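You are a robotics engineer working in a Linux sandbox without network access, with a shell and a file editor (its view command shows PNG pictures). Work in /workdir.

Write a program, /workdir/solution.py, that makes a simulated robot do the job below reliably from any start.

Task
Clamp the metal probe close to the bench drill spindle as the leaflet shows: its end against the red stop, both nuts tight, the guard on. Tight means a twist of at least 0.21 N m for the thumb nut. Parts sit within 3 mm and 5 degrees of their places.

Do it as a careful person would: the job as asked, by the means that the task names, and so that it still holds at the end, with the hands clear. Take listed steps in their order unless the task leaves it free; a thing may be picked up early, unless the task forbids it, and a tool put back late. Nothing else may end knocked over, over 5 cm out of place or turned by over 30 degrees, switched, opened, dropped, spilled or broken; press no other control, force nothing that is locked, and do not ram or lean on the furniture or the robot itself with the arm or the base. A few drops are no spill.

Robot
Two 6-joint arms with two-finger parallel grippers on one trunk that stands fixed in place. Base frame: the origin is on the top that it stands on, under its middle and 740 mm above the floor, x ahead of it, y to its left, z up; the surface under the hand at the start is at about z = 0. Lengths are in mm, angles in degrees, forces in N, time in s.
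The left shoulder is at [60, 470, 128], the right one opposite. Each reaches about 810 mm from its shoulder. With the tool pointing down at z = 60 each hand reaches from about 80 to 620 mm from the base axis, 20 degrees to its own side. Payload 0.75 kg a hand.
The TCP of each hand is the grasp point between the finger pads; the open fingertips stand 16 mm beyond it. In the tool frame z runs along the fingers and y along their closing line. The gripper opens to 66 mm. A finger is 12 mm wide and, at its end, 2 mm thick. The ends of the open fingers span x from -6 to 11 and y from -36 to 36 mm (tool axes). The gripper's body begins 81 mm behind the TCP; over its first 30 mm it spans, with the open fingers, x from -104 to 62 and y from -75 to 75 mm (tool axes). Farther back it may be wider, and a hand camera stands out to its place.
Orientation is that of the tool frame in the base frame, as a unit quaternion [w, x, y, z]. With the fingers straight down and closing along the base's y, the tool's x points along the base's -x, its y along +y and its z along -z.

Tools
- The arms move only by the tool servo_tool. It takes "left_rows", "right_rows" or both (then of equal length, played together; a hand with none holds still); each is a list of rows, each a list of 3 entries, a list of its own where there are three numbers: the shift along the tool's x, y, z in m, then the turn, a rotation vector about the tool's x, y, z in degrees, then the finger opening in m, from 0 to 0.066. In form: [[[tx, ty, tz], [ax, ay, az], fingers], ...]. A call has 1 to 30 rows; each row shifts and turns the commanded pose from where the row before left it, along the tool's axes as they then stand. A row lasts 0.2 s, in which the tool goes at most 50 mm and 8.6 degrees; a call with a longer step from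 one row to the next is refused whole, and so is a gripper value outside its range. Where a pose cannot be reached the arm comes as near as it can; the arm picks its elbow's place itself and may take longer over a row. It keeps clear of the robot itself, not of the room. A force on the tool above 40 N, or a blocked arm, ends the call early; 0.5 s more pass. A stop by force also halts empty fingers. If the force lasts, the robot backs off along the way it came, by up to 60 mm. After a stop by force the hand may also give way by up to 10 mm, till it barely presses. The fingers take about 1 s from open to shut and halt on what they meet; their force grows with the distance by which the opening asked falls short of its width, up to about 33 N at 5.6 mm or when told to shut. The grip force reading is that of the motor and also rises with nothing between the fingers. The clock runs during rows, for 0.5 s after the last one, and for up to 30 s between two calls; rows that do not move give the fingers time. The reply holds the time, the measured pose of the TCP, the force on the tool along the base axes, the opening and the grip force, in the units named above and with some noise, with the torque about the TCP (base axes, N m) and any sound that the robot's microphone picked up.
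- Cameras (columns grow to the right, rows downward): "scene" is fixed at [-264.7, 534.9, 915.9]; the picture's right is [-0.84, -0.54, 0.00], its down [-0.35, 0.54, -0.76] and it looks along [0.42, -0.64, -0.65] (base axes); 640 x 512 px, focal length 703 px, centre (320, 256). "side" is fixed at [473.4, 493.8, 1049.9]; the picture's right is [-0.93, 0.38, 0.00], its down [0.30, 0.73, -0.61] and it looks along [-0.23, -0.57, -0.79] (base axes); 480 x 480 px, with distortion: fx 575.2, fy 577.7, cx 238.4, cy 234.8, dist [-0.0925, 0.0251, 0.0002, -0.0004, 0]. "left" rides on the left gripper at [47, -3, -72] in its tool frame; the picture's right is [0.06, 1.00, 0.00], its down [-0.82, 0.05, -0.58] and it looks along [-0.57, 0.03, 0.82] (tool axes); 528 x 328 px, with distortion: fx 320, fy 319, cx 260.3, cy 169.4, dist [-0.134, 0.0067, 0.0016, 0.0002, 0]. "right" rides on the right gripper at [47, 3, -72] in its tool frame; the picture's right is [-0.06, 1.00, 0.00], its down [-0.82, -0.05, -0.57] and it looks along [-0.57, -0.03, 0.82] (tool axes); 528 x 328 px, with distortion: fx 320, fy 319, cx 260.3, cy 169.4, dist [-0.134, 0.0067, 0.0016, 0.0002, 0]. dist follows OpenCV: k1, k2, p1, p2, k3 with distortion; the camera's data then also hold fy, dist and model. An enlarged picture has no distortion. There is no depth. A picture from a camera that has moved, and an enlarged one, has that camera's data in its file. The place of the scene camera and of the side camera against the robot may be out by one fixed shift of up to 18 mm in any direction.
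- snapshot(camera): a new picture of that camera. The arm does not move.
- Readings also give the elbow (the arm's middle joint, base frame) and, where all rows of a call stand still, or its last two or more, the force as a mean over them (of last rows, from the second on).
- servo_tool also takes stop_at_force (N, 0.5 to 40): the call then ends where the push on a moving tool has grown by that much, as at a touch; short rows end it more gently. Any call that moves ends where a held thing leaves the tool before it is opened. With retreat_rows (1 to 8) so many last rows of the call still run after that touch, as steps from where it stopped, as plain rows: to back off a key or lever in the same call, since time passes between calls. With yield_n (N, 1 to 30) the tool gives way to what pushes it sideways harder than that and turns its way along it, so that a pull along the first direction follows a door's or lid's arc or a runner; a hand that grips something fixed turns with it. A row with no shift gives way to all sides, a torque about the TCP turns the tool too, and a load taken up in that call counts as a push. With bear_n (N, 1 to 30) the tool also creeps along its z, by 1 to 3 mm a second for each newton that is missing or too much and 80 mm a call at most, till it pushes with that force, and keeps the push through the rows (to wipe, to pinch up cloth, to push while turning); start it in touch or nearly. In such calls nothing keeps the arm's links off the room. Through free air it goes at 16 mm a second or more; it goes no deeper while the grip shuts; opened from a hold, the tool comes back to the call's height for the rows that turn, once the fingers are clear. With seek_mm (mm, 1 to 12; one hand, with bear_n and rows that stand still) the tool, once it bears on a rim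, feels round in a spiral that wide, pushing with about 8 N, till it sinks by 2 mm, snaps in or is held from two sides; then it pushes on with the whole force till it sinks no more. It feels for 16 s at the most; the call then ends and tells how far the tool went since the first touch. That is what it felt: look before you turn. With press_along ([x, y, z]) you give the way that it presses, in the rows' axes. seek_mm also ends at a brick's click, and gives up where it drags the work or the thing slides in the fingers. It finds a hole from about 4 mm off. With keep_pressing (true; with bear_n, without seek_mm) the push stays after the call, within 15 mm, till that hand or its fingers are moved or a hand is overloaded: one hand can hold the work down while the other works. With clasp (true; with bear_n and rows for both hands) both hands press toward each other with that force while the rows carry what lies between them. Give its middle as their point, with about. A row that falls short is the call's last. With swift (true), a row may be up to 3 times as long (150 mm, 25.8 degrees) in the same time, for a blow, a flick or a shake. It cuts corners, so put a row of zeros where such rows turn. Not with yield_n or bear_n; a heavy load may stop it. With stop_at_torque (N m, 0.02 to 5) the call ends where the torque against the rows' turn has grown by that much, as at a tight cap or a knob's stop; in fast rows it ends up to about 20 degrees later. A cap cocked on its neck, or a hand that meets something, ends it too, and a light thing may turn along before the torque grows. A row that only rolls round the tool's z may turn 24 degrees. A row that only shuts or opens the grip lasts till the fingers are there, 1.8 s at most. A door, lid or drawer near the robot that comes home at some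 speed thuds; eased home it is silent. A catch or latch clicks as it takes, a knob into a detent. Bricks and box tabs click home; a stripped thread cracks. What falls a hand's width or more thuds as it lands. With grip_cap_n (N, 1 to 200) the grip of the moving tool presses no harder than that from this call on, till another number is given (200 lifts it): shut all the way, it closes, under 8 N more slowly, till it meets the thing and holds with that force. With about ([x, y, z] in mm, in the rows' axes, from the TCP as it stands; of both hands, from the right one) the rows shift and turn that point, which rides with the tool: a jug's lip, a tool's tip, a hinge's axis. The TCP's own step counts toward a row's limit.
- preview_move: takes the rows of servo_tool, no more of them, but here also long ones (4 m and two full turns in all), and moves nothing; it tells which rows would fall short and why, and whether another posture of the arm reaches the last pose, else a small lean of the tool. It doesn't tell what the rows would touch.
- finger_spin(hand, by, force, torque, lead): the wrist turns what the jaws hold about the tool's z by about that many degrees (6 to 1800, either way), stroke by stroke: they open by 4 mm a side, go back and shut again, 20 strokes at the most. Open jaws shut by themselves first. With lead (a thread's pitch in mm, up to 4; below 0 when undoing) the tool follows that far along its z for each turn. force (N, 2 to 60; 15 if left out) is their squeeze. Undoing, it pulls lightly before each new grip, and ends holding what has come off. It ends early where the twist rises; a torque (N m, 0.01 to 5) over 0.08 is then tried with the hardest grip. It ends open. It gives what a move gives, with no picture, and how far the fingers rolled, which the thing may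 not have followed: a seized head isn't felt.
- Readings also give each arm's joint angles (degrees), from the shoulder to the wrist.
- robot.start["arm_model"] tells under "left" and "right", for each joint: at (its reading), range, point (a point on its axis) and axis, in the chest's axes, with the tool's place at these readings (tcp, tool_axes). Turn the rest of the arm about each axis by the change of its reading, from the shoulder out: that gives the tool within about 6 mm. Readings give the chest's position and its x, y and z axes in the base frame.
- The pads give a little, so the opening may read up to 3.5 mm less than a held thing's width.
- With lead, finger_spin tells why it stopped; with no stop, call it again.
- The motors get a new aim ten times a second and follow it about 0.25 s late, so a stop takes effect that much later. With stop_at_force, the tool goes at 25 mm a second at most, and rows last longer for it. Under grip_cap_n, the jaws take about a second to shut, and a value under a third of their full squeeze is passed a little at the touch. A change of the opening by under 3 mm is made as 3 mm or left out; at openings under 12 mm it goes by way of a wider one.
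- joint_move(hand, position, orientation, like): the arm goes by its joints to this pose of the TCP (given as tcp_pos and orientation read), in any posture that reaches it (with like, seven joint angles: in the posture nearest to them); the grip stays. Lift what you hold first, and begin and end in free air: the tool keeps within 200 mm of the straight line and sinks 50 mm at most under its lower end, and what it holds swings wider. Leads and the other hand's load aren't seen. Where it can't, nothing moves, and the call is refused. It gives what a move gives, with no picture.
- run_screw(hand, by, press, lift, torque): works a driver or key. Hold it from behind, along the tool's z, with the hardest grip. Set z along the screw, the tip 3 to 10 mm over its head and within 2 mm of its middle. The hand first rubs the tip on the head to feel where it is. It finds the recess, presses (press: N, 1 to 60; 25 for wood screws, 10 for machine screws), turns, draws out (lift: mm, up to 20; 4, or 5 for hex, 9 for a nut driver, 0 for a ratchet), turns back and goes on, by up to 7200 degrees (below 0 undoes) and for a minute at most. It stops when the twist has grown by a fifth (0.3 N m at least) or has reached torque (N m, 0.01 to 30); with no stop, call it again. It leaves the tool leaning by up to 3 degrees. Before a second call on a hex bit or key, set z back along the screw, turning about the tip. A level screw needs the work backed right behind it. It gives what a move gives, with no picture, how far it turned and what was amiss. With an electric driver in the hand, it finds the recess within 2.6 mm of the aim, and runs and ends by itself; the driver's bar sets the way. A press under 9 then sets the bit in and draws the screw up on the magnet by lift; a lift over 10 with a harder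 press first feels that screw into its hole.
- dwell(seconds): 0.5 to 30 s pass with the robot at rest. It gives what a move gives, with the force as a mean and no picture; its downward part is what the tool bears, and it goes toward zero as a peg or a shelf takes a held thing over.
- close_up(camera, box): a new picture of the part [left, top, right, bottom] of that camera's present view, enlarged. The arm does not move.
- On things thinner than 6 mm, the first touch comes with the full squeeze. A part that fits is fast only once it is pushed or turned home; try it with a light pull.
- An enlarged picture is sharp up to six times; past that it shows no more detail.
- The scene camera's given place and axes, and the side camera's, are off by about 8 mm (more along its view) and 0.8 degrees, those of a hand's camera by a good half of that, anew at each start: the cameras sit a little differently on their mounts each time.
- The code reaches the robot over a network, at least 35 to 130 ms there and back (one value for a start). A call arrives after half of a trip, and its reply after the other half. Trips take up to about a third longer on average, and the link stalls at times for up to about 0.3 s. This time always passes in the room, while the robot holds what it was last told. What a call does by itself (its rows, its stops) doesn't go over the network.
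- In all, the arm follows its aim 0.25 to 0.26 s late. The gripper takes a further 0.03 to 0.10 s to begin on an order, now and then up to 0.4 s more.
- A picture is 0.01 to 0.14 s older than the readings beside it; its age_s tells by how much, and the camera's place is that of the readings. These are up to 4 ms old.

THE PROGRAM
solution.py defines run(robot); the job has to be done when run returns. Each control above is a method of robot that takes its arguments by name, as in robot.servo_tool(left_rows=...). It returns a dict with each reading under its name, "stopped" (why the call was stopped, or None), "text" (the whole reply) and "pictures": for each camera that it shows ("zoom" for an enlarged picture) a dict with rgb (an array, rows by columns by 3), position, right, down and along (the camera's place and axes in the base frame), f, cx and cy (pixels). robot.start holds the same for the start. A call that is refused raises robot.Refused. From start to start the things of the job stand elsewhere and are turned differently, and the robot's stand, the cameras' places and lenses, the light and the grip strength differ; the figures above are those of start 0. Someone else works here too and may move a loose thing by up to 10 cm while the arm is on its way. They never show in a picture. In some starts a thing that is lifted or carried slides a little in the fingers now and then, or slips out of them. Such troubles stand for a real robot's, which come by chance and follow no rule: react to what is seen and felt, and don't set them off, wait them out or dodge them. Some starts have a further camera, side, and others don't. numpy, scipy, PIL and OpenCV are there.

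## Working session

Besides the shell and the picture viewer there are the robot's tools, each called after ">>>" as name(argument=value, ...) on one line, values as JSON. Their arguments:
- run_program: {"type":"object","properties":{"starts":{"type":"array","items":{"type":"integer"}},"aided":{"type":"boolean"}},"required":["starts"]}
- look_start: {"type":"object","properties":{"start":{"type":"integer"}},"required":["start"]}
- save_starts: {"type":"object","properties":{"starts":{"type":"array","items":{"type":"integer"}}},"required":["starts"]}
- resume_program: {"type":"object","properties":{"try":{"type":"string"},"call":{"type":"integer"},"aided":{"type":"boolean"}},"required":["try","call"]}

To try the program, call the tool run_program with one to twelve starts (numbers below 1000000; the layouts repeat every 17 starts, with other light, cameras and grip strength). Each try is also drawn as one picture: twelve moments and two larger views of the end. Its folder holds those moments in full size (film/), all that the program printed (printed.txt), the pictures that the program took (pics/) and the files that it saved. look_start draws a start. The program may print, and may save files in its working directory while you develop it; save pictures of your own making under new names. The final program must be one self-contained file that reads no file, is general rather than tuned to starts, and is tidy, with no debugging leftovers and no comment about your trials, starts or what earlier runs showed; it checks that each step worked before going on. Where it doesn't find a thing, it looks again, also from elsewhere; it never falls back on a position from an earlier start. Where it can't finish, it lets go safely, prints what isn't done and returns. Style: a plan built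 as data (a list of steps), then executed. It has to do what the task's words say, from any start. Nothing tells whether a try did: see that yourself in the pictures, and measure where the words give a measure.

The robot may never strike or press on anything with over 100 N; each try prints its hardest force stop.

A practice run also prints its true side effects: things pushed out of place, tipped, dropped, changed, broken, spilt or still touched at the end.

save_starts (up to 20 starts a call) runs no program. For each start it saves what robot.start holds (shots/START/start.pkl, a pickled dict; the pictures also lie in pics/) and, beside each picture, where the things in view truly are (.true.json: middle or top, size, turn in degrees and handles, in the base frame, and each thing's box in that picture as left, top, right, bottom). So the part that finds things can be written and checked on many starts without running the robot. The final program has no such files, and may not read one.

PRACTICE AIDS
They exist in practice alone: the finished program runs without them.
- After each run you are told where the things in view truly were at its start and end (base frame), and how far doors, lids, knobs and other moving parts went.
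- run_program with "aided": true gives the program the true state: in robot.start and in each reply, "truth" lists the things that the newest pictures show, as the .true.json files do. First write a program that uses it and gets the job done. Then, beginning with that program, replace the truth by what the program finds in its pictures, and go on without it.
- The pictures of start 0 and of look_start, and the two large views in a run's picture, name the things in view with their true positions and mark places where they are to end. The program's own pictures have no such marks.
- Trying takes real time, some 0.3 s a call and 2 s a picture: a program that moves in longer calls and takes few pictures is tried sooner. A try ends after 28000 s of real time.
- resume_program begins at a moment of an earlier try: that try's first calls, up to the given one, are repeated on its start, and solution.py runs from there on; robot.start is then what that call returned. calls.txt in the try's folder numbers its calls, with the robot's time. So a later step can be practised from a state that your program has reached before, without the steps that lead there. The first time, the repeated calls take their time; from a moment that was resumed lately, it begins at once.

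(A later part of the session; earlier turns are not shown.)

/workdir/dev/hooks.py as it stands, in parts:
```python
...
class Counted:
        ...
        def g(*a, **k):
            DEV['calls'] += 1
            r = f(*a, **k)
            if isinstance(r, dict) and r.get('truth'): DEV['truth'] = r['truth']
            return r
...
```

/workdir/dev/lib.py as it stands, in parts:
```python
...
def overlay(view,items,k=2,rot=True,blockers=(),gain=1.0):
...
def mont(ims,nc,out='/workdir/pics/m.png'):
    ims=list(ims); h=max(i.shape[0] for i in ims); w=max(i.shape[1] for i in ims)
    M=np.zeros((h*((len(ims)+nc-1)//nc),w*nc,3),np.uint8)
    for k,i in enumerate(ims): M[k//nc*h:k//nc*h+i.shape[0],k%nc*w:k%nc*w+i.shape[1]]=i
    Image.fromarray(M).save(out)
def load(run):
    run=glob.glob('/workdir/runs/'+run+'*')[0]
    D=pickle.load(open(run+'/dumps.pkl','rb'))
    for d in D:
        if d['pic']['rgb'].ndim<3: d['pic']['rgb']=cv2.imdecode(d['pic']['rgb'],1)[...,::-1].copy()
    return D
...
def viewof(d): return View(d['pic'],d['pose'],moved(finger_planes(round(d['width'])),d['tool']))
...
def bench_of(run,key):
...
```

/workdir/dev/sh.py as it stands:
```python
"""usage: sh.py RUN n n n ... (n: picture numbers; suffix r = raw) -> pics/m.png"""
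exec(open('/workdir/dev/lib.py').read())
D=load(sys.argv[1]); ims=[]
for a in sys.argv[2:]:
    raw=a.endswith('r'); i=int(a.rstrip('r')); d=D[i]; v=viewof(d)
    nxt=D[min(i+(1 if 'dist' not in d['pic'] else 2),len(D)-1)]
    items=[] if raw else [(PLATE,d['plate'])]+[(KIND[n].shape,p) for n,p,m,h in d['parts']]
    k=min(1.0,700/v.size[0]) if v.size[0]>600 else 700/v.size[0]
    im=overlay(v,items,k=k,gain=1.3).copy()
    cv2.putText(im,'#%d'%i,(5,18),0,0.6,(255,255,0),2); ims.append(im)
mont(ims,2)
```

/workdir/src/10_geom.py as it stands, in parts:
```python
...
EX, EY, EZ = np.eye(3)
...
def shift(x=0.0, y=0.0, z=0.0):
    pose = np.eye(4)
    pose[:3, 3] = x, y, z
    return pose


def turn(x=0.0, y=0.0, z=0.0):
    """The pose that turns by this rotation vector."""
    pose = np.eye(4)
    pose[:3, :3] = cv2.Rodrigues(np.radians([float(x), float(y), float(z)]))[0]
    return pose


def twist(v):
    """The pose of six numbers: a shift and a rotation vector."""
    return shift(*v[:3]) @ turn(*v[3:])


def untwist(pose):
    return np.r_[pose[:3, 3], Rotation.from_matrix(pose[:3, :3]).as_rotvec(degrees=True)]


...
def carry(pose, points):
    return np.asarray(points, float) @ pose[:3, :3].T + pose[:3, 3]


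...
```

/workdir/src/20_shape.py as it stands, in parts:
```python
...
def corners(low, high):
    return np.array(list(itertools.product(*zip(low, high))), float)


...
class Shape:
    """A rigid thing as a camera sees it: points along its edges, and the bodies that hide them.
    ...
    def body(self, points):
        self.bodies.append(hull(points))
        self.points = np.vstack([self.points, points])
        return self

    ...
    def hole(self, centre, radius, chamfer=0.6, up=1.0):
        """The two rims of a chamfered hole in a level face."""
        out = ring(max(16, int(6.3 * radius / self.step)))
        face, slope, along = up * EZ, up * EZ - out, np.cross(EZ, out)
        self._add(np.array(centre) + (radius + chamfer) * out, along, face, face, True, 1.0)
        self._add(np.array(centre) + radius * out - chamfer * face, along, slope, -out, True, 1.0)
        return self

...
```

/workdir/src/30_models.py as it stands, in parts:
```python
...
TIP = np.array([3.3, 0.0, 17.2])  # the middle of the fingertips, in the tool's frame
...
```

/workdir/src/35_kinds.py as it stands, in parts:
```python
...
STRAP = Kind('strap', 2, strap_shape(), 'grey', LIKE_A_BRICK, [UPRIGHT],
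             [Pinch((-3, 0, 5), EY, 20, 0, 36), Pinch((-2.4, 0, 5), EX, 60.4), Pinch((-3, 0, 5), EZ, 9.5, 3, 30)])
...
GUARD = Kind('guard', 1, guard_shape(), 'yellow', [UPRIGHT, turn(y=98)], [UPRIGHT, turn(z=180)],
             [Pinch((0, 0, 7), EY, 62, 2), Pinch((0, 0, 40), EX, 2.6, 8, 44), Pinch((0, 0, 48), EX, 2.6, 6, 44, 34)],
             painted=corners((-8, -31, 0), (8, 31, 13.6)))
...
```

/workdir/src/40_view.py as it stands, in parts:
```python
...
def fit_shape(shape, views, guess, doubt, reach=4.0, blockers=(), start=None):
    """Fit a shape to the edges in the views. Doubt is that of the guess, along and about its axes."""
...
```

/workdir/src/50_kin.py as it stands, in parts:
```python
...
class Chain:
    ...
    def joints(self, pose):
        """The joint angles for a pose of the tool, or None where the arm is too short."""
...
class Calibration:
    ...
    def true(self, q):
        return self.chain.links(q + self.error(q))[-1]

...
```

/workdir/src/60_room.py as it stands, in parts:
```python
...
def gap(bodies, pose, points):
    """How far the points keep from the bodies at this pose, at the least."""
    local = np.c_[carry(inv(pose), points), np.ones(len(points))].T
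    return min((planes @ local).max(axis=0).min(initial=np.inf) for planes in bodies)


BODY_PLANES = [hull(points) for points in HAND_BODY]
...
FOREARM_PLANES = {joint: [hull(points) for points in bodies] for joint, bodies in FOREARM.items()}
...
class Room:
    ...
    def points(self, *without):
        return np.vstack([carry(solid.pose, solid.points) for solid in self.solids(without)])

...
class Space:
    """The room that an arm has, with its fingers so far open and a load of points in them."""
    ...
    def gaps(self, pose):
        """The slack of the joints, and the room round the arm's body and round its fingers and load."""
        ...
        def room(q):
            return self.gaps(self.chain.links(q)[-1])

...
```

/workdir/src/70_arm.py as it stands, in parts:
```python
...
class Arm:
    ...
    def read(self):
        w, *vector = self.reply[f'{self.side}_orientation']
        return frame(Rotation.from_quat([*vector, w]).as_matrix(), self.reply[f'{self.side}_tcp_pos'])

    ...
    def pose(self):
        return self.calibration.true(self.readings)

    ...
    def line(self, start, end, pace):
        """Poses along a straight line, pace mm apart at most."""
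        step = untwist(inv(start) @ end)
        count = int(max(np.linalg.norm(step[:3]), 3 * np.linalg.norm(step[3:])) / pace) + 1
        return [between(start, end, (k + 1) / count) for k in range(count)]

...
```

View /workdir/pics/m1.png

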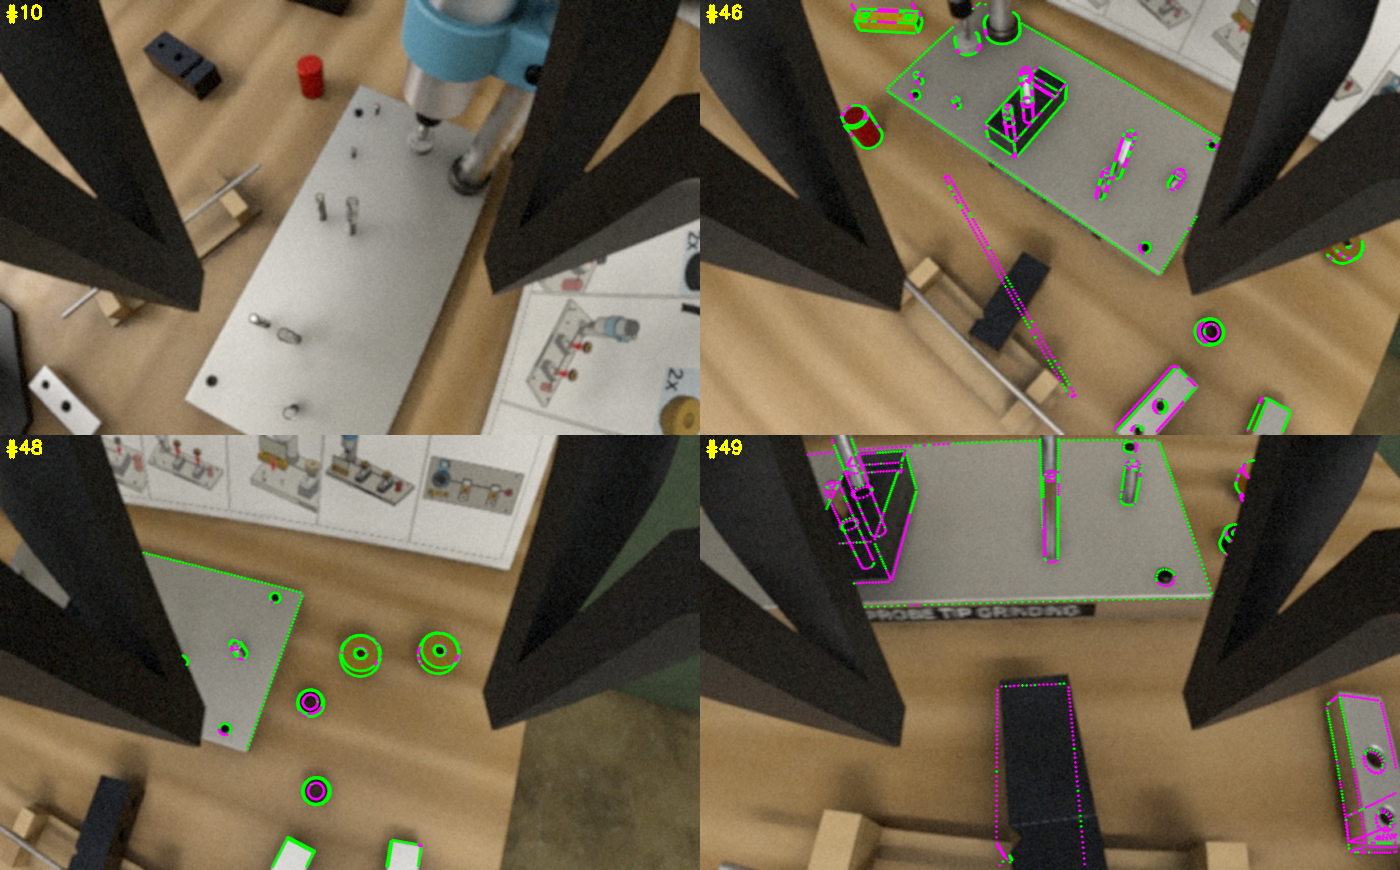

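View /workdir/pics/m2.png

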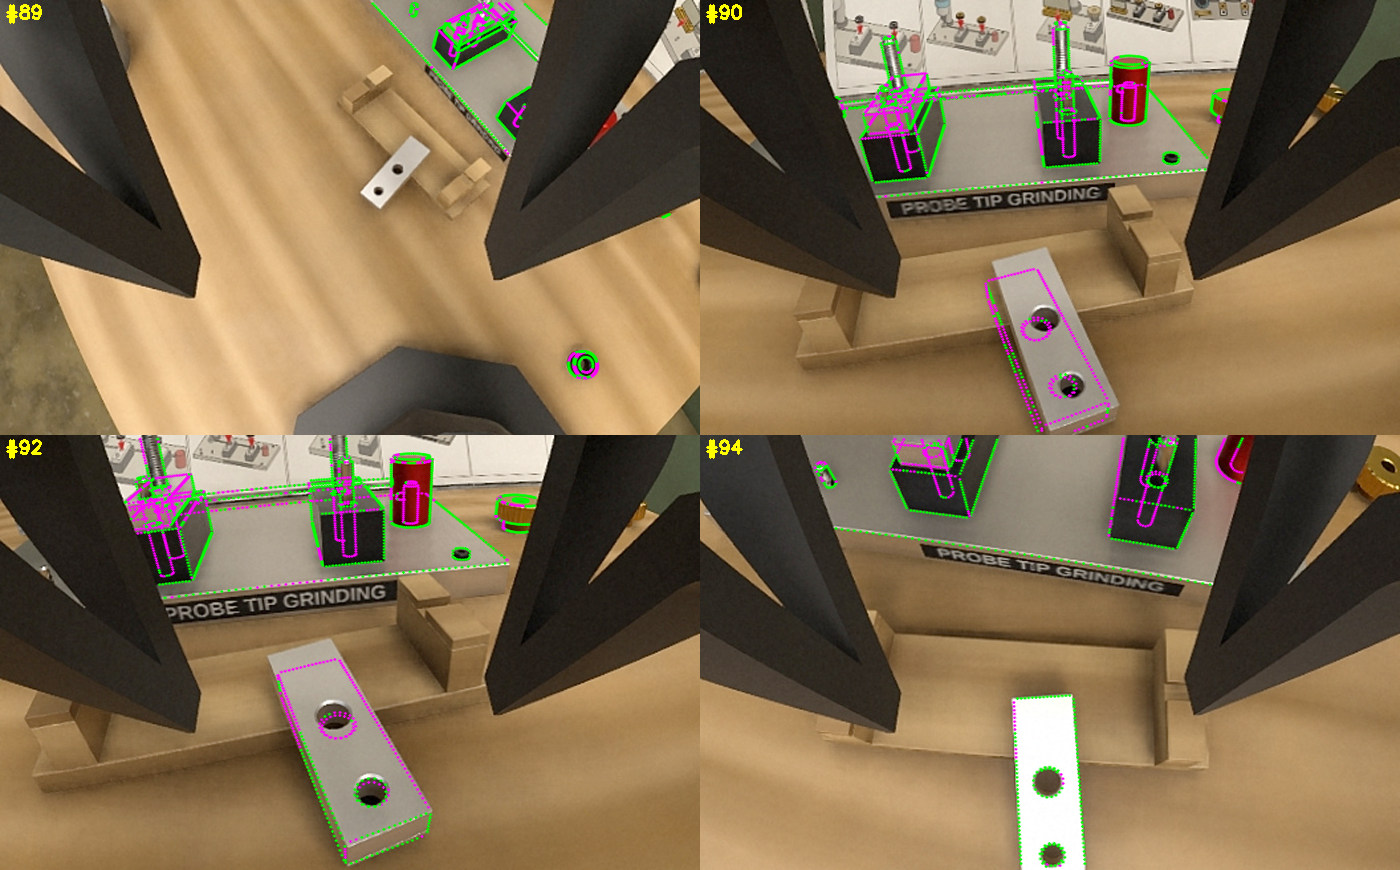

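```bash
cd /workdir; for s in 29 30; do echo "=== $s"; awk '/===== Fit the guard/,/The probe is/' runs/014_start$s/printed.txt | sed -E "s/ +#/ #/g; s/np.float64//g" | cut -c1-200; done; python3 dev/sh.py 014_start27 105 107 108 109
```

```text
=== 29
===== Fit the guard
detour [363.67   4.02  28.73] (5, 6.0, 0, 0.0) [ 160. -140.    0.    0.    0.    0.]
  far off [ 8.01 -0.06 -2.31] [-0.52 -0.2   1.39 -0.58 -1.66 -0.71]
 #172 #173   measure [ 364.21    3.69   -0.01    0.14   -0.47 -140.39] 0.69 0.5
  settle 0 [2.71 7.14 6.51] 1.12 [-0.06 -3.    3.   -0.2  -3.   -0.12]
  settle 1 [3.42 5.47 6.81] 1.36 [-0.15 -3.    3.   -0.18 -3.   -0.21]
  settle 2 [2.49 6.52 9.96] 1.46 [-0.11 -3.    3.   -0.25 -3.   -0.3 ]
  settle 3 [ 4.06  7.02 14.92] 1.94 [-0.22 -3.    3.   -0.16 -3.   -0.34]
Fit the guard: the arm does not get where it should
detour [364.1    3.85  28.99] (10, 0.0, 0.0, 0.0) [ 160. -140.    0.    0.    0.    0.]
  far off [ 2.54  3.58 19.15] [-0.22 -3.    3.   -0.16 -3.   -0.34]
 #174 #175   measure [ 363.94    2.84   -0.47   -1.49   -0.26 -140.33] 0.54 0.9
  settle 0 [0.55 2.74 6.7 ] 1.26 [-0.21 -1.72  3.   -0.12 -2.92 -0.61]
  settle 1 [-0.19  0.28  2.44] 0.31 [-0.23 -1.16  2.8  -0.24 -2.41 -0.55]
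  settle 2 [-0.53  0.79  0.31] 0.2 [-0.29 -0.95  2.75 -0.13 -2.41 -0.53]
  settle 3 [-0.61 -1.39 -2.48] 0.21 [-0.35 -0.89  2.66 -0.14 -2.25 -0.57]
  settle 4 [ 1.82 -0.02 -0.19] 0.24 [-0.29 -0.85  2.25 -0.27 -1.98 -0.46]
 #176 #177   measure [ 363.36    3.1     0.06   -0.31   -0.2  -142.75] 0.67 1.1
  at grasp [-0.14  1.5  -0.03 -0.19 -0.39 -0.04] [364.39   1.93   5.05]
  gripped 61.6 20.2 [ 1.42  1.01  0.15 -0.17  0.23  0.06]
 #178 #179   held [-1.66  1.14 -0.46  0.12  0.47 -0.07] 0.61 width 61.6
  plate [0. 0. 0. 0. 0. 0.] 0.0 0
direct [ 160. -140.   29.] 40 0.0
 #180 #181   measure [ 160.87 -140.67   -0.7     1.07   -0.28 -179.94] 0.61 1.0
  settle 0 [-0.34 -1.07  1.45] 0.57 [ 0.19 -0.53  2.25 -0.55 -1.83  0.93]
  settle 1 [-0.09 -0.72  0.8 ] 0.14 [ 0.26 -0.08  2.03 -0.79 -1.65  1.46]
  settle 2 [-0.09  0.14  0.65] 0.28 [ 0.26  0.09  1.94 -0.87 -1.67  1.47]
 #182 #183   measure [ 161.51 -140.4    -0.8     0.98   -0.18 -179.92] 0.58 0.7
  at grasp [-0.01  0.55 -0.75  0.03  0.1  -0.34] [ 162.26 -140.91    5.27]
  gripped 61.6 19.7 [-0.07  0.55 -0.54  0.07 -0.01 -0.45]
  far off [-4.39  0.87 -4.37] [ 0.26  0.09  1.94 -0.87 -1.67  1.47]
 #184 #185   held [-0.01 -0.61 -0.05  0.2   0.2   0.21] 0.61 width 61.6
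  plate [ 0.08 -0.06 -0.19 -0.   -0.03 -0.09] 0.72 92
  settle 0 [-1.35  1.19  1.25] 0.13 [-0.08 -0.17  1.75 -1.26 -1.37  1.42]
  settle 1 [-1.1  -0.34 -0.11] 0.17 [-0.25 -0.09  1.85 -1.39 -1.49  1.51]
  settle 2 [-1.11  1.39  0.3 ] 0.37 [-0.3  -0.    1.77 -1.52 -1.47  1.6 ]
  settle 3 [ 0.41 -0.07 -0.57] 0.37 [-0.36  0.01  1.9  -1.8  -1.43  1.67]
 #186 #187   held [ 0.02  0.02 -0.02  0.05 -0.01  0.03] 0.59 width 61.6
  plate [ 0.06 -0.23  0.03 -0.15 -0.04 -0.1 ] 0.8 86
  down 1.0 1.5 [ 1.66  0.29 -0.63 -0.25  0.07  0.02] [0.6, 1.1, 3.2]
  down -4 -0.5 [ 0.4   0.43  1.   -0.11  0.3  -0.05] [-1.8, 1.0, 9.1]
 #188 #189   result [ 0.64 -0.29 -0.71 -0.28 -0.73  0.07] 0.56

===== state 99 call 807 clock 1263.0 real 3057 cpu 105
  far off [ 5.38 -0.16 -4.35] [-0.36  0.01  1.9  -1.8  -1.43  1.67]
The probe is clamped and the guard is on.
=== 30
===== Fit the guard
direct [336.17  29.17  28.4 ] 45 0.0
  far off [  0.35  -6.92 -13.27] [ 0.02 -0.3   0.95  0.54 -0.87 -0.31]
 #163 #164   measure [ 335.64   29.81   -0.51   -1.33    1.72 -141.35] 0.27 0.3
 #165   plate [0.11 0.18 0.11 0.13 0.05 0.11] 0.71 63
  found [('guard', [336.0, 29.0, 28.0], 1, (0.8))]
Fit the guard: the guard is not where it was
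direct [336.21  29.11  28.34] 45 0.0
 #166 #167   measure [ 335.73   30.1    -1.44   -3.79    1.72 -141.1 ] 0.27 1.6
 #168   plate [ 0.37  0.1  -0.14  0.01 -0.02 -0.06] 0.67 47
  found []
 #169   plate [-0.75 -0.23  1.18  0.11  0.12 -0.14] 0.66 130
  found [('guard', [338.0, 30.0, 28.0], 0, (1.05))]
Fit the guard: the guard is not where it was
direct [338.23  30.5   28.5 ] 40 0.0
  far off [-1.61 -6.73  2.57] [ 0.14 -2.05  2.03  0.61 -1.41  0.35]
 #170 #171   measure [ 337.57   31.05    0.68    0.51    0.98 -149.09] 0.6 1.4
  settle 0 [-0.54 -1.84  0.59] 0.6 [ 0.38 -0.9   0.74 -0.04 -0.96  0.56]
  settle 1 [0.74 0.72 0.6 ] 0.24 [ 0.5  -0.63  0.51 -0.71 -0.85  1.53]
  settle 2 [-1.26  1.16  0.49] 0.29 [ 0.53 -0.68  0.72 -0.92 -0.94  1.95]
  settle 3 [ 1.11  0.04 -0.98] 0.17 [ 0.36 -0.72  0.79 -0.7  -1.07  1.49]
 #172 #173   measure [ 337.57   30.92    0.47    0.46    0.85 -149.16] 0.6 0.2
  at grasp [-0.27  2.55  0.32  0.19 -0.1  -0.06] [339.91  29.38   5.49]
  gripped 61.4 32.9 [ 1.31  2.12  0.63  0.39  0.19 -0.14]
 #174 #175   held [ 1.65 -1.99  0.62  0.13 -0.06  0.39] 0.59 width 61.4
  plate [-0.02 -0.03  0.09  0.13  0.24 -0.02] 0.72 96
  settle 0 [2.05 0.4  2.67] 0.66 [ 0.38 -0.88  0.64 -0.35 -0.86  1.14]
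  settle 1 [-0.06 -0.04  0.38] 0.19 [ 0.45 -0.7   0.57  0.14 -0.83  0.79]
 #176 #177   held [-0.06  0.04  0.1  -0.06  0.19 -0.08] 0.58 width 61.4
  plate [ 0.11  0.18  0.23  0.1   0.22 -0.06] 0.75 88
  down 1.0 1.6 [ 1.29  0.07 -0.87  0.23 -0.1   0.03] [-0.1, 3.1, 3.6]
  down -4 0.6 [ 0.54 -0.48 -0.14  0.27  0.15  0.53] [-3.9, -2.8, 10.9]
 #178 #179   result [ 0.9   0.01 -0.11  0.13 -0.53 -0.27] 0.54

===== state 99 call 610 clock 1042.6 real 2229 cpu 82
The probe is clamped and the guard is on.
```

View /workdir/pics/m.png

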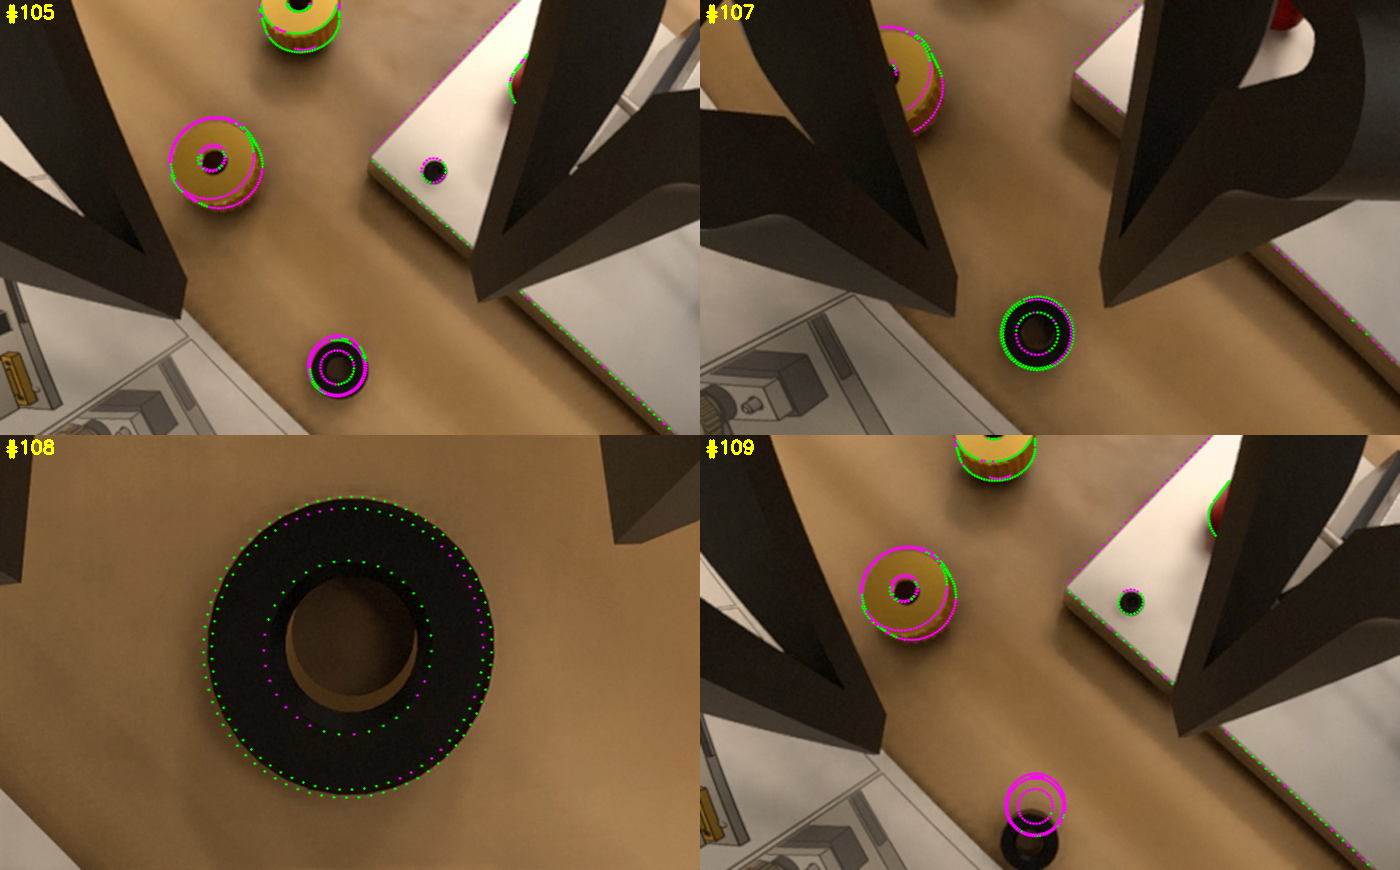

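```bash
cd /workdir; cat > /tmp/a.py <<'EOF'
exec(open('/workdir/dev/lib.py').read())
D=load('014_start22')
ims=[]
for i in (90,93,95,97):
    v=viewof(D[i]); ims.append(overlay(v,[],k=700/v.size[0],gain=1.0))
mont(ims,2)
EOF
python3 /tmp/a.py; python3 - <<'EOF'
import json
t=json.load(open('/workdir/shots/0/pics/000_scene.true.json')) if __import__('os').path.exists('/workdir/shots/0/pics/000_scene.true.json') else None
import glob
if t is None: t=json.load(open(glob.glob('/workdir/shots/0/**/*scene*.true.json',recursive=True)[0]))
for x in (t if isinstance(t,list) else t.get('things',t)): print({k:v for k,v in x.items() if k!='box'})
EOF
```

```text
{'name': 'probe cradle', 'centre': [244.0, 88.0, 12.0], 'size': [28.0, 68.0, 24.0], 'yaw': -85.0, 'tilt': 0, 'foot_top_z': [0.0, 24.0]}
{'name': 'strap clamp', 'centre': [144.0, -351.0, 5.0], 'size': [20.0, 61.0, 12.0], 'yaw': -117.0, 'tilt': 2, 'foot_top_z': [-1.0, 12.0]}
{'name': 'clamp collar', 'centre': [228.0, -373.0, 5.0], 'size': [19.0, 19.0, 9.0], 'yaw': 74.0, 'tilt': 0, 'foot_top_z': [0.0, 9.0]}
{'name': 'probe cradle', 'centre': [206.0, -47.0, 12.0], 'size': [28.0, 68.0, 24.0], 'yaw': -58.0, 'tilt': 0, 'foot_top_z': [0.0, 24.0]}
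{'name': 'strap clamp', 'centre': [225.0, -424.0, 5.0], 'size': [20.0, 61.0, 12.0], 'yaw': -101.0, 'tilt': 2, 'foot_top_z': [-1.0, 12.0]}
{'name': 'clamp collar', 'centre': [235.0, -481.0, 5.0], 'size': [19.0, 19.0, 9.0], 'yaw': 109.0, 'tilt': 0, 'foot_top_z': [0.0, 9.0]}
{'name': 'end stop', 'centre': [287.0, -2.0, 18.0], 'size': [22.0, 22.0, 36.0], 'yaw': 83.0, 'tilt': 0, 'foot_top_z': [0.0, 36.0]}
{'name': 'spark guard', 'centre': [438.0, 17.0, 29.0], 'size': [62.0, 16.0, 58.0], 'yaw': -50.0, 'tilt': 0, 'foot_top_z': [0.0, 58.0]}
{'name': 'short metal probe', 'centre': [194.0, -215.0, 26.0], 'size': [180.0, 4.0, 4.0], 'yaw': -83.0, 'tilt': 0, 'foot_top_z': [24.0, 28.0]}
{'name': 'thumb nut', 'centre': [374.0, -401.0, 10.0], 'size': [30.0, 30.0, 19.0], 'yaw': 70.0, 'tilt': 0, 'foot_top_z': [0.0, 19.0]}
{'name': 'thumb nut', 'centre': [412.0, -483.0, 10.0], 'size': [30.0, 30.0, 19.0], 'yaw': 56.0, 'tilt': 0, 'foot_top_z': [0.0, 19.0]}
{'name': 'cylinder barrel', 'centre': [430.0, 485.0, 35.0], 'size': [38.0, 38.0, 70.0], 'yaw': -90.0, 'tilt': 0, 'foot_top_z': [0.0, 70.0]}
{'name': 'rear head', 'centre': [237.0, 479.0, 12.0], 'size': [58.0, 73.0, 24.0], 'yaw': -85.0, 'tilt': 0, 'foot_top_z': [0.0, 24.0]}
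{'name': 'return spring', 'centre': [245.0, 560.0, 20.0], 'size': [22.0, 21.0, 40.0], 'yaw': -90.0, 'tilt': 0, 'foot_top_z': [0.0, 40.0]}
{'name': 'knurled bolt', 'centre': [401.0, 257.0, 67.0], 'size': [18.0, 18.0, 122.0], 'yaw': 90.0, 'tilt': 1, 'foot_top_z': [6.0, 128.0]}
{'name': 'piston', 'centre': [420.0, 565.0, 56.0], 'size': [31.0, 31.0, 112.0], 'yaw': -90.0, 'tilt': 0, 'foot_top_z': [0.0, 112.0]}
```

View /workdir/pics/m.png

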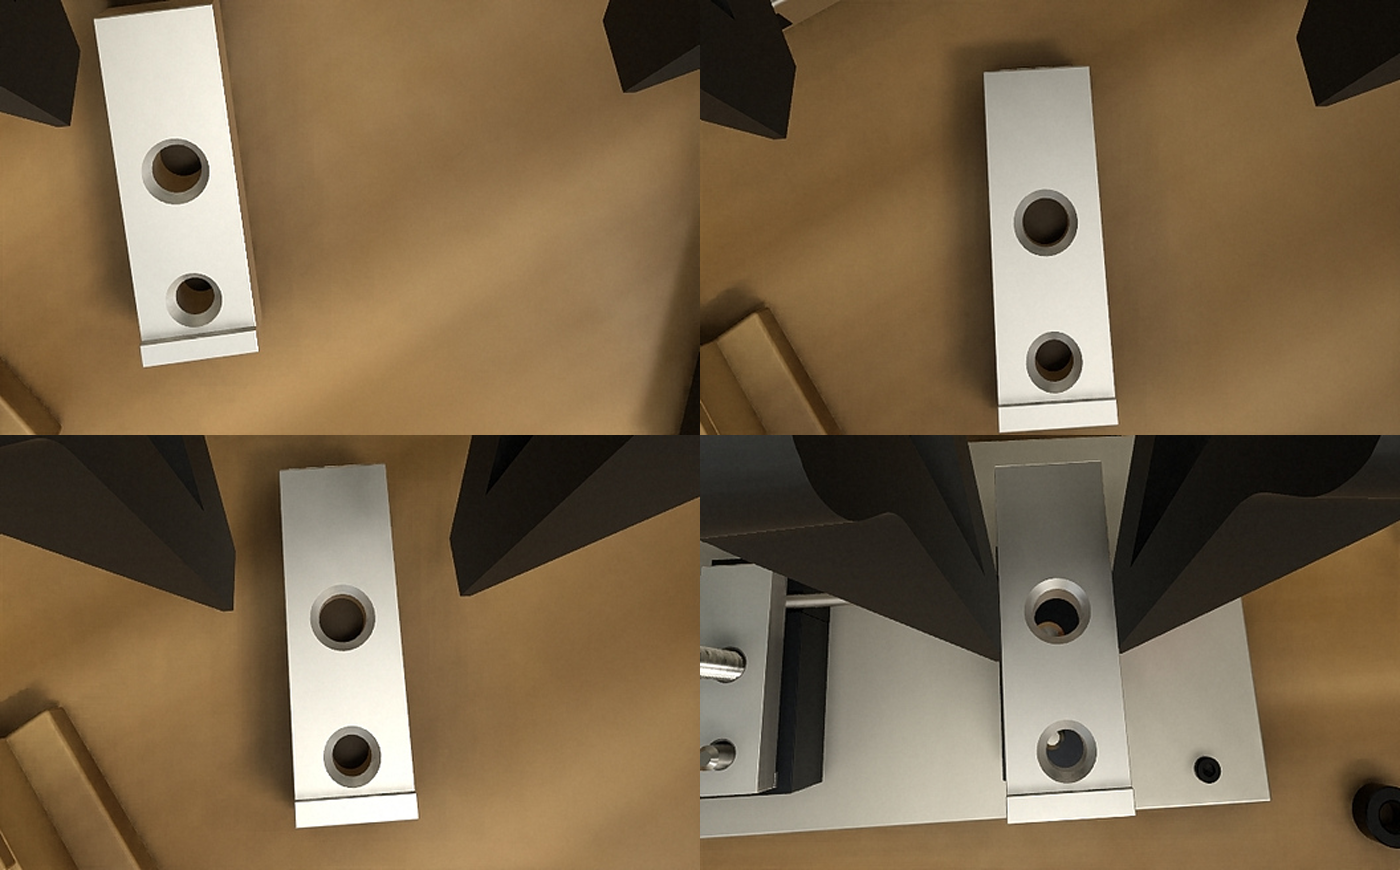

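```bash
cd /workdir; cat > /tmp/a.py <<'EOF'
exec(open('/workdir/dev/lib.py').read())
def strap2(h=2.0,l=4.0,c=1.8,t=9.5,x0=-32.6,x1=27.8,r1=4.2,r2=3.3):
    shape = Shape(1.3)
    profile = [(x0, -h), (x0+l, -h), (x0+l, 0), (x1, 0), (x1, t), (x0, t)]
    sides = list(zip(profile, profile[1:] + profile[:1]))
    normals = [(b[1] - a[1], 0, a[0] - b[0]) for a, b in sides]
    for k, (a, b) in enumerate(sides):
        for y in (-10, 10):
            shape.line((a[0], y, a[1]), (b[0], y, b[1]), normals[k], y * EY)
        shape.line((a[0], -10, a[1]), (a[0], 10, a[1]), normals[k], normals[k - 1])
    for z, up,ch in ((t, 1,0.6), (0, -1,c)):
        shape.hole((0, 0, z), r1, ch, up).hole((-23, 0, z), r2, ch, up)
    shape.body(corners((x0,-10,0),(x1,10,t))).body(corners((x0,-10,-h),(x0+l,10,0)))
    return shape
D=load('014_start22')
sets=[]
for i,p in ((92,[203.39,-320,0,0,0,-26]),(94,[203.39,-320,0,0,0,-26])):
    sets.append(([viewof(D[i]),viewof(D[i+1])],twist(p)@shift(z=9.5)@turn(x=180)))
sets.append(([viewof(D[89]),viewof(D[90])],sets[0][1]))
def ev(**k):
    s=strap2(**k); fs=[fit_shape(s,v,g,[4,4,2,2,2,8],2.5) for v,g in sets]
    return np.array([f.score for f in fs]),np.array([f.support for f in fs]),[round(f.pose[2,3],1) for f in fs]
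print('old',[round(fit_shape(STRAP.shape,v,g,[4,4,2,2,2,8],2.5).score,2) for v,g in sets])
for key,vals in dict(h=(1,1.5,2,2.5),l=(3,3.5,4,4.5),c=(1.4,1.6,1.8,2.0,2.2),x0=(-33.2,-32.9,-32.6,-32.3),x1=(27.5,27.8,28.1),r1=(4,4.2,4.4),r2=(3.1,3.3,3.5)).items():
    for v in vals: print(key,v,*ev(**{key:v}))
s=strap2()
print('flipped hypothesis',[round(fit_shape(s,v,g@shift(z=9.5)@turn(x=180),[4,4,2,2,2,8],2.5).score,2) for v,g in sets])
EOF
python3 /tmp/a.py
```

```text
old [np.float64(0.71), np.float64(0.72), np.float64(0.65)]
h 1 [0.79 0.78 0.75] [284.84 297.41 297.54] [np.float64(10.8), np.float64(10.8), np.float64(7.3)]
h 1.5 [0.79 0.79 0.76] [284.7  298.73 302.87] [np.float64(10.7), np.float64(10.6), np.float64(6.9)]
h 2 [0.79 0.79 0.77] [282.91 300.14 306.16] [np.float64(11.0), np.float64(10.6), np.float64(6.7)]
h 2.5 [0.79 0.8  0.77] [284.03 302.04 307.65] [np.float64(10.9), np.float64(10.5), np.float64(6.5)]
l 3 [0.78 0.75 0.76] [282.26 285.76 301.28] [np.float64(10.0), np.float64(10.0), np.float64(6.2)]
l 3.5 [0.81 0.79 0.78] [288.66 295.83 306.78] [np.float64(10.3), np.float64(10.5), np.float64(6.4)]
l 4 [0.79 0.79 0.77] [282.91 300.14 306.16] [np.float64(11.0), np.float64(10.6), np.float64(6.7)]
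l 4.5 [0.77 0.76 0.75] [275.15 289.01 296.69] [np.float64(10.9), np.float64(10.6), np.float64(6.7)]
c 1.4 [0.83 0.83 0.79] [296.38 314.17 313.08] [np.float64(11.1), np.float64(10.8), np.float64(6.9)]
c 1.6 [0.83 0.84 0.8 ] [296.87 316.64 318.87] [np.float64(11.0), np.float64(10.7), np.float64(6.7)]
c 1.8 [0.79 0.79 0.77] [282.91 300.14 306.16] [np.float64(11.0), np.float64(10.6), np.float64(6.7)]
c 2.0 [0.76 0.77 0.73] [270.73 290.81 289.1 ] [np.float64(11.1), np.float64(10.6), np.float64(7.1)]
c 2.2 [0.73 0.74 0.71] [260.28 281.85 282.75] [np.float64(11.1), np.float64(10.6), np.float64(7.4)]
x0 -33.2 [0.83 0.83 0.74] [296.62 313.87 316.49] [np.float64(9.9), np.float64(9.7), np.float64(5.9)]
x0 -32.9 [0.81 0.82 0.79] [291.1  309.88 311.23] [np.float64(10.4), np.float64(10.2), np.float64(6.4)]
x0 -32.6 [0.79 0.79 0.77] [282.91 300.14 306.16] [np.float64(11.0), np.float64(10.6), np.float64(6.7)]
x0 -32.3 [0.77 0.76 0.75] [276.86 289.69 298.54] [np.float64(11.1), np.float64(11.0), np.float64(7.2)]
x1 27.5 [0.76 0.77 0.76] [273.02 291.29 302.2 ] [np.float64(11.6), np.float64(10.9), np.float64(7.4)]
x1 27.8 [0.79 0.79 0.77] [282.91 300.14 306.16] [np.float64(11.0), np.float64(10.6), np.float64(6.7)]
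x1 28.1 [0.8  0.8  0.77] [287.88 304.19 307.46] [np.float64(10.5), np.float64(10.3), np.float64(6.1)]
r1 4 [0.81 0.81 0.78] [288.84 306.35 309.4 ] [np.float64(11.1), np.float64(10.8), np.float64(6.7)]
r1 4.2 [0.79 0.79 0.77] [282.91 300.14 306.16] [np.float64(11.0), np.float64(10.6), np.float64(6.7)]
r1 4.4 [0.77 0.76 0.75] [277.07 287.96 298.74] [np.float64(11.1), np.float64(10.4), np.float64(7.0)]
r2 3.1 [0.8  0.81 0.79] [287.66 307.8  313.59] [np.float64(10.9), np.float64(10.5), np.float64(6.7)]
r2 3.3 [0.79 0.79 0.77] [282.91 300.14 306.16] [np.float64(11.0), np.float64(10.6), np.float64(6.7)]
r2 3.5 [0.77 0.78 0.75] [276.53 295.37 295.76] [np.float64(11.1), np.float64(10.7), np.float64(6.8)]
flipped hypothesis [np.float64(0.71), np.float64(0.72), np.float64(0.65)]
```

```bash
cd /workdir; cat >> /tmp/a.py <<'EOF'
print('-----')
sets2=[]
for r in ('014_start17','014_start19','014_start21','014_start23','014_start24','014_start29','014_start30','014_start32'):
    D=load(r); n=0
    for i,d in enumerate(D[:-2]):
        if 'dist' in d['pic'] and 'dist' not in D[i+1]['pic'] and D[i+2]['tag'].startswith('  measure') or (i+2<len(D) and 'dist' in d['pic'] and 'dist' not in D[i+1]['pic'] and D[i+2]['tag'].startswith(('  gripped','  settle'))):
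            for name,p,m,h in d['parts']:
                if name=='strap' and not m and not h and np.linalg.norm(carry(d['tool'],TIP)-p[:3,3])<65 and n<3:
                    sets2.append(([viewof(d),viewof(D[i+1])],p)); n+=1
print(len(sets2))
def ev2(**k):
    s=strap2(**k); fs=[fit_shape(s,v,g,[4,4,3,3,3,8],2.5) for v,g in sets2]
    return round(np.mean([f.score for f in fs]),3),round(np.mean([f.support for f in fs])),np.round([np.median([f.pose[2,3] for f in fs]),np.std([f.pose[2,3] for f in fs]),np.median([f.pose[2,0] for f in fs])*57.3],2)
base=dict(x0=-33,x1=28,c=1.5,r1=4.25,r2=3.25)
print('oldish',ev2(h=0.01))
for key,vals in dict(t=(9,9.5,10,10.5),h=(1.5,2,2.5),r1=(4.1,4.25,4.4),r2=(3.1,3.25,3.4),x0=(-32.6,-33.3),x1=(27.7,28.3)).items():
    for v in vals: print(key,v,*ev2(**{**base,key:v}))
print(ev(**base),ev(**base,t=10))
s=strap2(**base,t=10)
print('upright: right vs flipped',[(round(fit_shape(s,v,g,[4,4,2,2,2,8],2.5).score,2),round(fit_shape(s,v,g@shift(z=10)@turn(x=180),[4,4,2,2,2,8],2.5).score,2)) for v,g in sets2])
EOF
python3 /tmp/a.py | sed -n '/-----/,$p' | sed 's/np.float64//g'
```

```text
-----
24
oldish ((0.727), 294, array([ 1.58,  0.85, -1.75]))
t 9 0.734 295 [ 1.74  0.88 -1.69]
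t 9.5 0.738 296 [ 1.17  0.78 -1.59]
t 10 0.741 298 [ 0.54  0.76 -1.43]
t 10.5 0.74 299 [-0.    0.72 -1.34]
h 1.5 0.736 296 [ 1.13  0.8  -1.65]
h 2 0.738 296 [ 1.17  0.78 -1.59]
h 2.5 0.737 296 [ 1.08  0.78 -1.45]
r1 4.1 0.735 292 [ 1.2   0.83 -1.52]
r1 4.25 0.738 296 [ 1.17  0.78 -1.59]
r1 4.4 0.723 293 [ 1.04  0.82 -1.53]
r2 3.1 0.728 292 [ 1.18  0.82 -1.58]
r2 3.25 0.738 296 [ 1.17  0.78 -1.59]
r2 3.4 0.734 295 [ 1.11  0.81 -1.51]
x0 -32.6 0.723 293 [ 1.47  0.9  -2.14]
x0 -33.3 0.735 296 [ 0.65  0.72 -1.35]
x1 27.7 0.735 295 [ 1.31  0.92 -1.06]
x1 28.3 0.735 296 [ 0.81  0.72 -2.11]
(array([0.87, 0.87, 0.81]), array([311.81, 328.94, 319.06]), [(9.9), (9.9), (5.9)]) (array([0.87, 0.87, 0.8 ]), array([311.81, 328.94, 319.57]), [(9.9), (9.9), (5.8)])
upright: right vs flipped [((0.82), (0.57)), ((0.81), (0.57)), ((0.78), (0.57)), ((0.77), (0.53)), ((0.77), (0.55)), ((0.79), (0.6)), ((0.79), (0.61)), ((0.71), (0.57)), ((0.83), (0.7)), ((0.78), (0.51)), ((0.77), (0.53)), ((0.71), (0.52)), ((0.02), (0.02)), ((0.79), (0.55)), ((0.81), (0.56)), ((0.77), (0.53)), ((0.78), (0.59)), ((0.74), (0.56)), ((0.81), (0.67)), ((0.8), (0.67)), ((0.77), (0.55)), ((0.76), (0.55)), ((0.79), (0.56)), ((0.69), (0.52))]
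```

```bash
cd /workdir; cat > /tmp/a.py <<'EOF'
exec(open('/workdir/dev/lib.py').read())
b=bench_of('014_start29',12); D=load('014_start29')
for i in (172,174,176):
    d=D[i]; print(i,d['clock'],untwist(d['tool']))
    for bk in (0,33,55):
        tool=d['tool']@shift(z=bk)
        g=[p for p in b.room.parts if p.kind is GUARD][0]
        sp=Space(b.arm.chain,b.room.points(g),0.0,20)
        links=b.arm.chain.links(b.arm.chain.joints(tool))
        print('  ',bk,b.arm.chain.joints(tool),sp.gaps(tool),[ (j,round(gap(pl,links[j],sp.points),1)) for j,pl in FOREARM_PLANES.items()],round(gap(BODY_PLANES,tool,sp.points),1))
EOF
python3 /tmp/a.py; ls runs/014_start29/film runs/014_start29/pics | head -30; cat src/50_kin.py | sed -n 1,70p
```

```text
172 1170.7 [360.05  17.06 103.66 161.14 -76.31   8.18]
   0 [ 60.24  55.21  24.81  -5.46 101.04 -70.07] [ 1.59 27.11 49.61] [(2, np.float64(30.1)), (3, np.float64(31.3))] 44.8
   33 [ 59.94  52.94  35.51  -5.37  92.63 -69.58] [12.28 14.44 37.32] [(2, np.float64(24.3)), (3, np.float64(23.3))] 14.4
   55 [ 59.73  52.86  39.84  -5.37  88.37 -69.39] [16.62 12.27 29.12] [(2, np.float64(22.7)), (3, np.float64(20.7))] 12.3
174 1199.2 [ 353.44   -3.47   81.68 -164.96  -59.69  -15.95]
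   0 [  59.13   35.12   66.74   -3.86   67.69 -159.51] [15.49  8.13 25.72] [(2, np.float64(37.0)), (3, np.float64(27.0))] 8.1
   33 [  58.91   38.19   67.65   -3.94   63.7  -159.46] [15.54  9.87 30.86] [(2, np.float64(21.9)), (3, np.float64(12.9))] 13.2
   55 [  58.76   40.47   67.8    -4.     61.26 -159.43] [15.57  8.25 10.48] [(2, np.float64(15.3)), (3, np.float64(11.3))] 22.6
176 1209.0 [ 358.9    -2.97   42.63 -166.19  -59.79  -12.83]
   0 [  58.43   39.57   66.2    -3.18   65.94 -160.05] [14.95  5.96 25.36] [(2, np.float64(17.1)), (3, np.float64(9.0))] 11.6
   33 [  58.25   42.86   66.65   -3.25   62.19 -160.01] [14.99  4.83 -7.25] [(2, np.float64(11.4)), (3, np.float64(7.8))] 23.0
   55 [  58.14   45.29   66.49   -3.3    59.92 -159.99] [ 15.01   3.75 -29.  ] [(2, np.float64(10.3)), (3, np.float64(6.7))] 25.4
runs/014_start29/film:
00_0s.png
01_38s.png
02_86s.png
03_140s.png
04_206s.png
05_292s.png
06_452s.png
07_623s.png
08_815s.png
09_953s.png
10_1113s.png
11_1276s.png

runs/014_start29/pics:
000_left.json
000_left.png
000_right.json
000_right.png
000_scene.json
000_scene.png
000_side.json
000_side.png
002_right.json
002_right.png
003_zoom.json
003_zoom.png
005_right.json
005_right.png
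006_zoom.json
# --------------------------------------------------------------------------- arm kinematics

DOWN = turn(y=180)  # fingers down, closing along y, the camera looking along x
ALONG_FOREARM = turn(y=90)


class Chain:
    """The six joints of an arm."""

    GRAVITY = 9.81e-3
    # The links that the joints carry: the joint, the mass in kg, and where it lies in the joint's frame.
    MASSES = ((1, 0.79, (21, 0, 226)), (2, 0.32, (106, 0, 0)), (3, 0.41, (251, 7, 0)),
              (4, 0.12, (47, 0, 10)), (5, 0.84, (100, 0, 18)))
    AXES = (EZ, EY, EY, EX, EY, EX)

    def __init__(self, model, chest):
        points = np.array(model['point'], float)
        self.shoulder = points[1] + chest
        self.upper = np.linalg.norm(points[3] - points[1])
        self.fore = np.linalg.norm(points[5] - points[3])
        self.hand = np.linalg.norm(np.array(model['tcp']) - points[5])
        rise = (points[3] - points[1])[2] / self.upper
        reach = np.sign((points[3] - points[1])[:2] @ (points[5] - points[1])[:2])
        self.crook = reach * np.degrees(np.arccos(rise)) - model['at'][1]
        self.limits = np.array([model['range'][k] for k in (0, 1, 3, 4, 5, 6)], float)

    def links(self, q):
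        """The frame of each joint, and last the tool's."""
        elbow = self.upper * np.array([np.sin(np.radians(self.crook)), 0, np.cos(np.radians(self.crook))])
        steps = (shift(*self.shoulder) @ turn(z=q[0]), turn(y=q[1]), shift(*elbow) @ turn(y=q[2] - 90),
                 turn(x=q[3]), shift(self.fore) @ turn(y=q[4]), turn(x=q[5]), shift(self.hand) @ ALONG_FOREARM)
        return list(itertools.accumulate(steps, np.matmul))

    def joints(self, pose):
        """The joint angles for a pose of the tool, or None where the arm is too short."""
        x, y, z = pose[:3, 3] - self.hand * pose[:3, 2] - self.shoulder
        out = np.hypot(x, y)
        far = np.hypot(out, z)
        a, b = self.upper, self.fore
        if not abs(a - b) + 50 < far < a + b:
            return None
        upper = np.degrees(np.arctan2(out, z) - np.arccos((a * a + far * far - b * b) / (2 * a * far)))
        bend = np.degrees(np.arccos((far * far - a * a - b * b) / (2 * a * b)))
        q = [np.degrees(np.arctan2(y, x)), upper - self.crook, bend + self.crook]
        m = inv(turn(z=q[0]) @ turn(y=q[1] + q[2] - 90)) @ pose @ inv(ALONG_FOREARM)
        wrist = np.arctan2(m[1, 0], -m[2, 0]), np.arccos(np.clip(m[0, 0], -1, 1)), np.arctan2(m[0, 1], m[0, 2])
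        return np.r_[q, np.degrees(wrist)]

    def slack(self, pose):
        """How many degrees the pose keeps from the joints' ends and from a stretched elbow or wrist."""
        q = self.joints(pose)
        if q is None:
            return -90.0
        return min(np.min(q - self.limits[:, 0]), np.min(self.limits[:, 1] - q), q[2] - self.crook - 12, q[4] - 12)

    def torques(self, q):
        """The torque of the arm's own weight on each joint, in N m."""
        links = self.links(q)
        out = np.zeros(6)
        for joint, mass, place in self.MASSES:
            centre = carry(links[joint], place)
            for k in range(1, joint + 1):
                axis, arm = links[k][:3, :3] @ self.AXES[k], centre - links[k][:3, 3]
                out[k] += mass * self.GRAVITY * (axis[1] * arm[0] - axis[0] * arm[1])
        return out


class Calibration:
    """Where the hand and its camera truly are at given readings, learnt from views of the plate.
```

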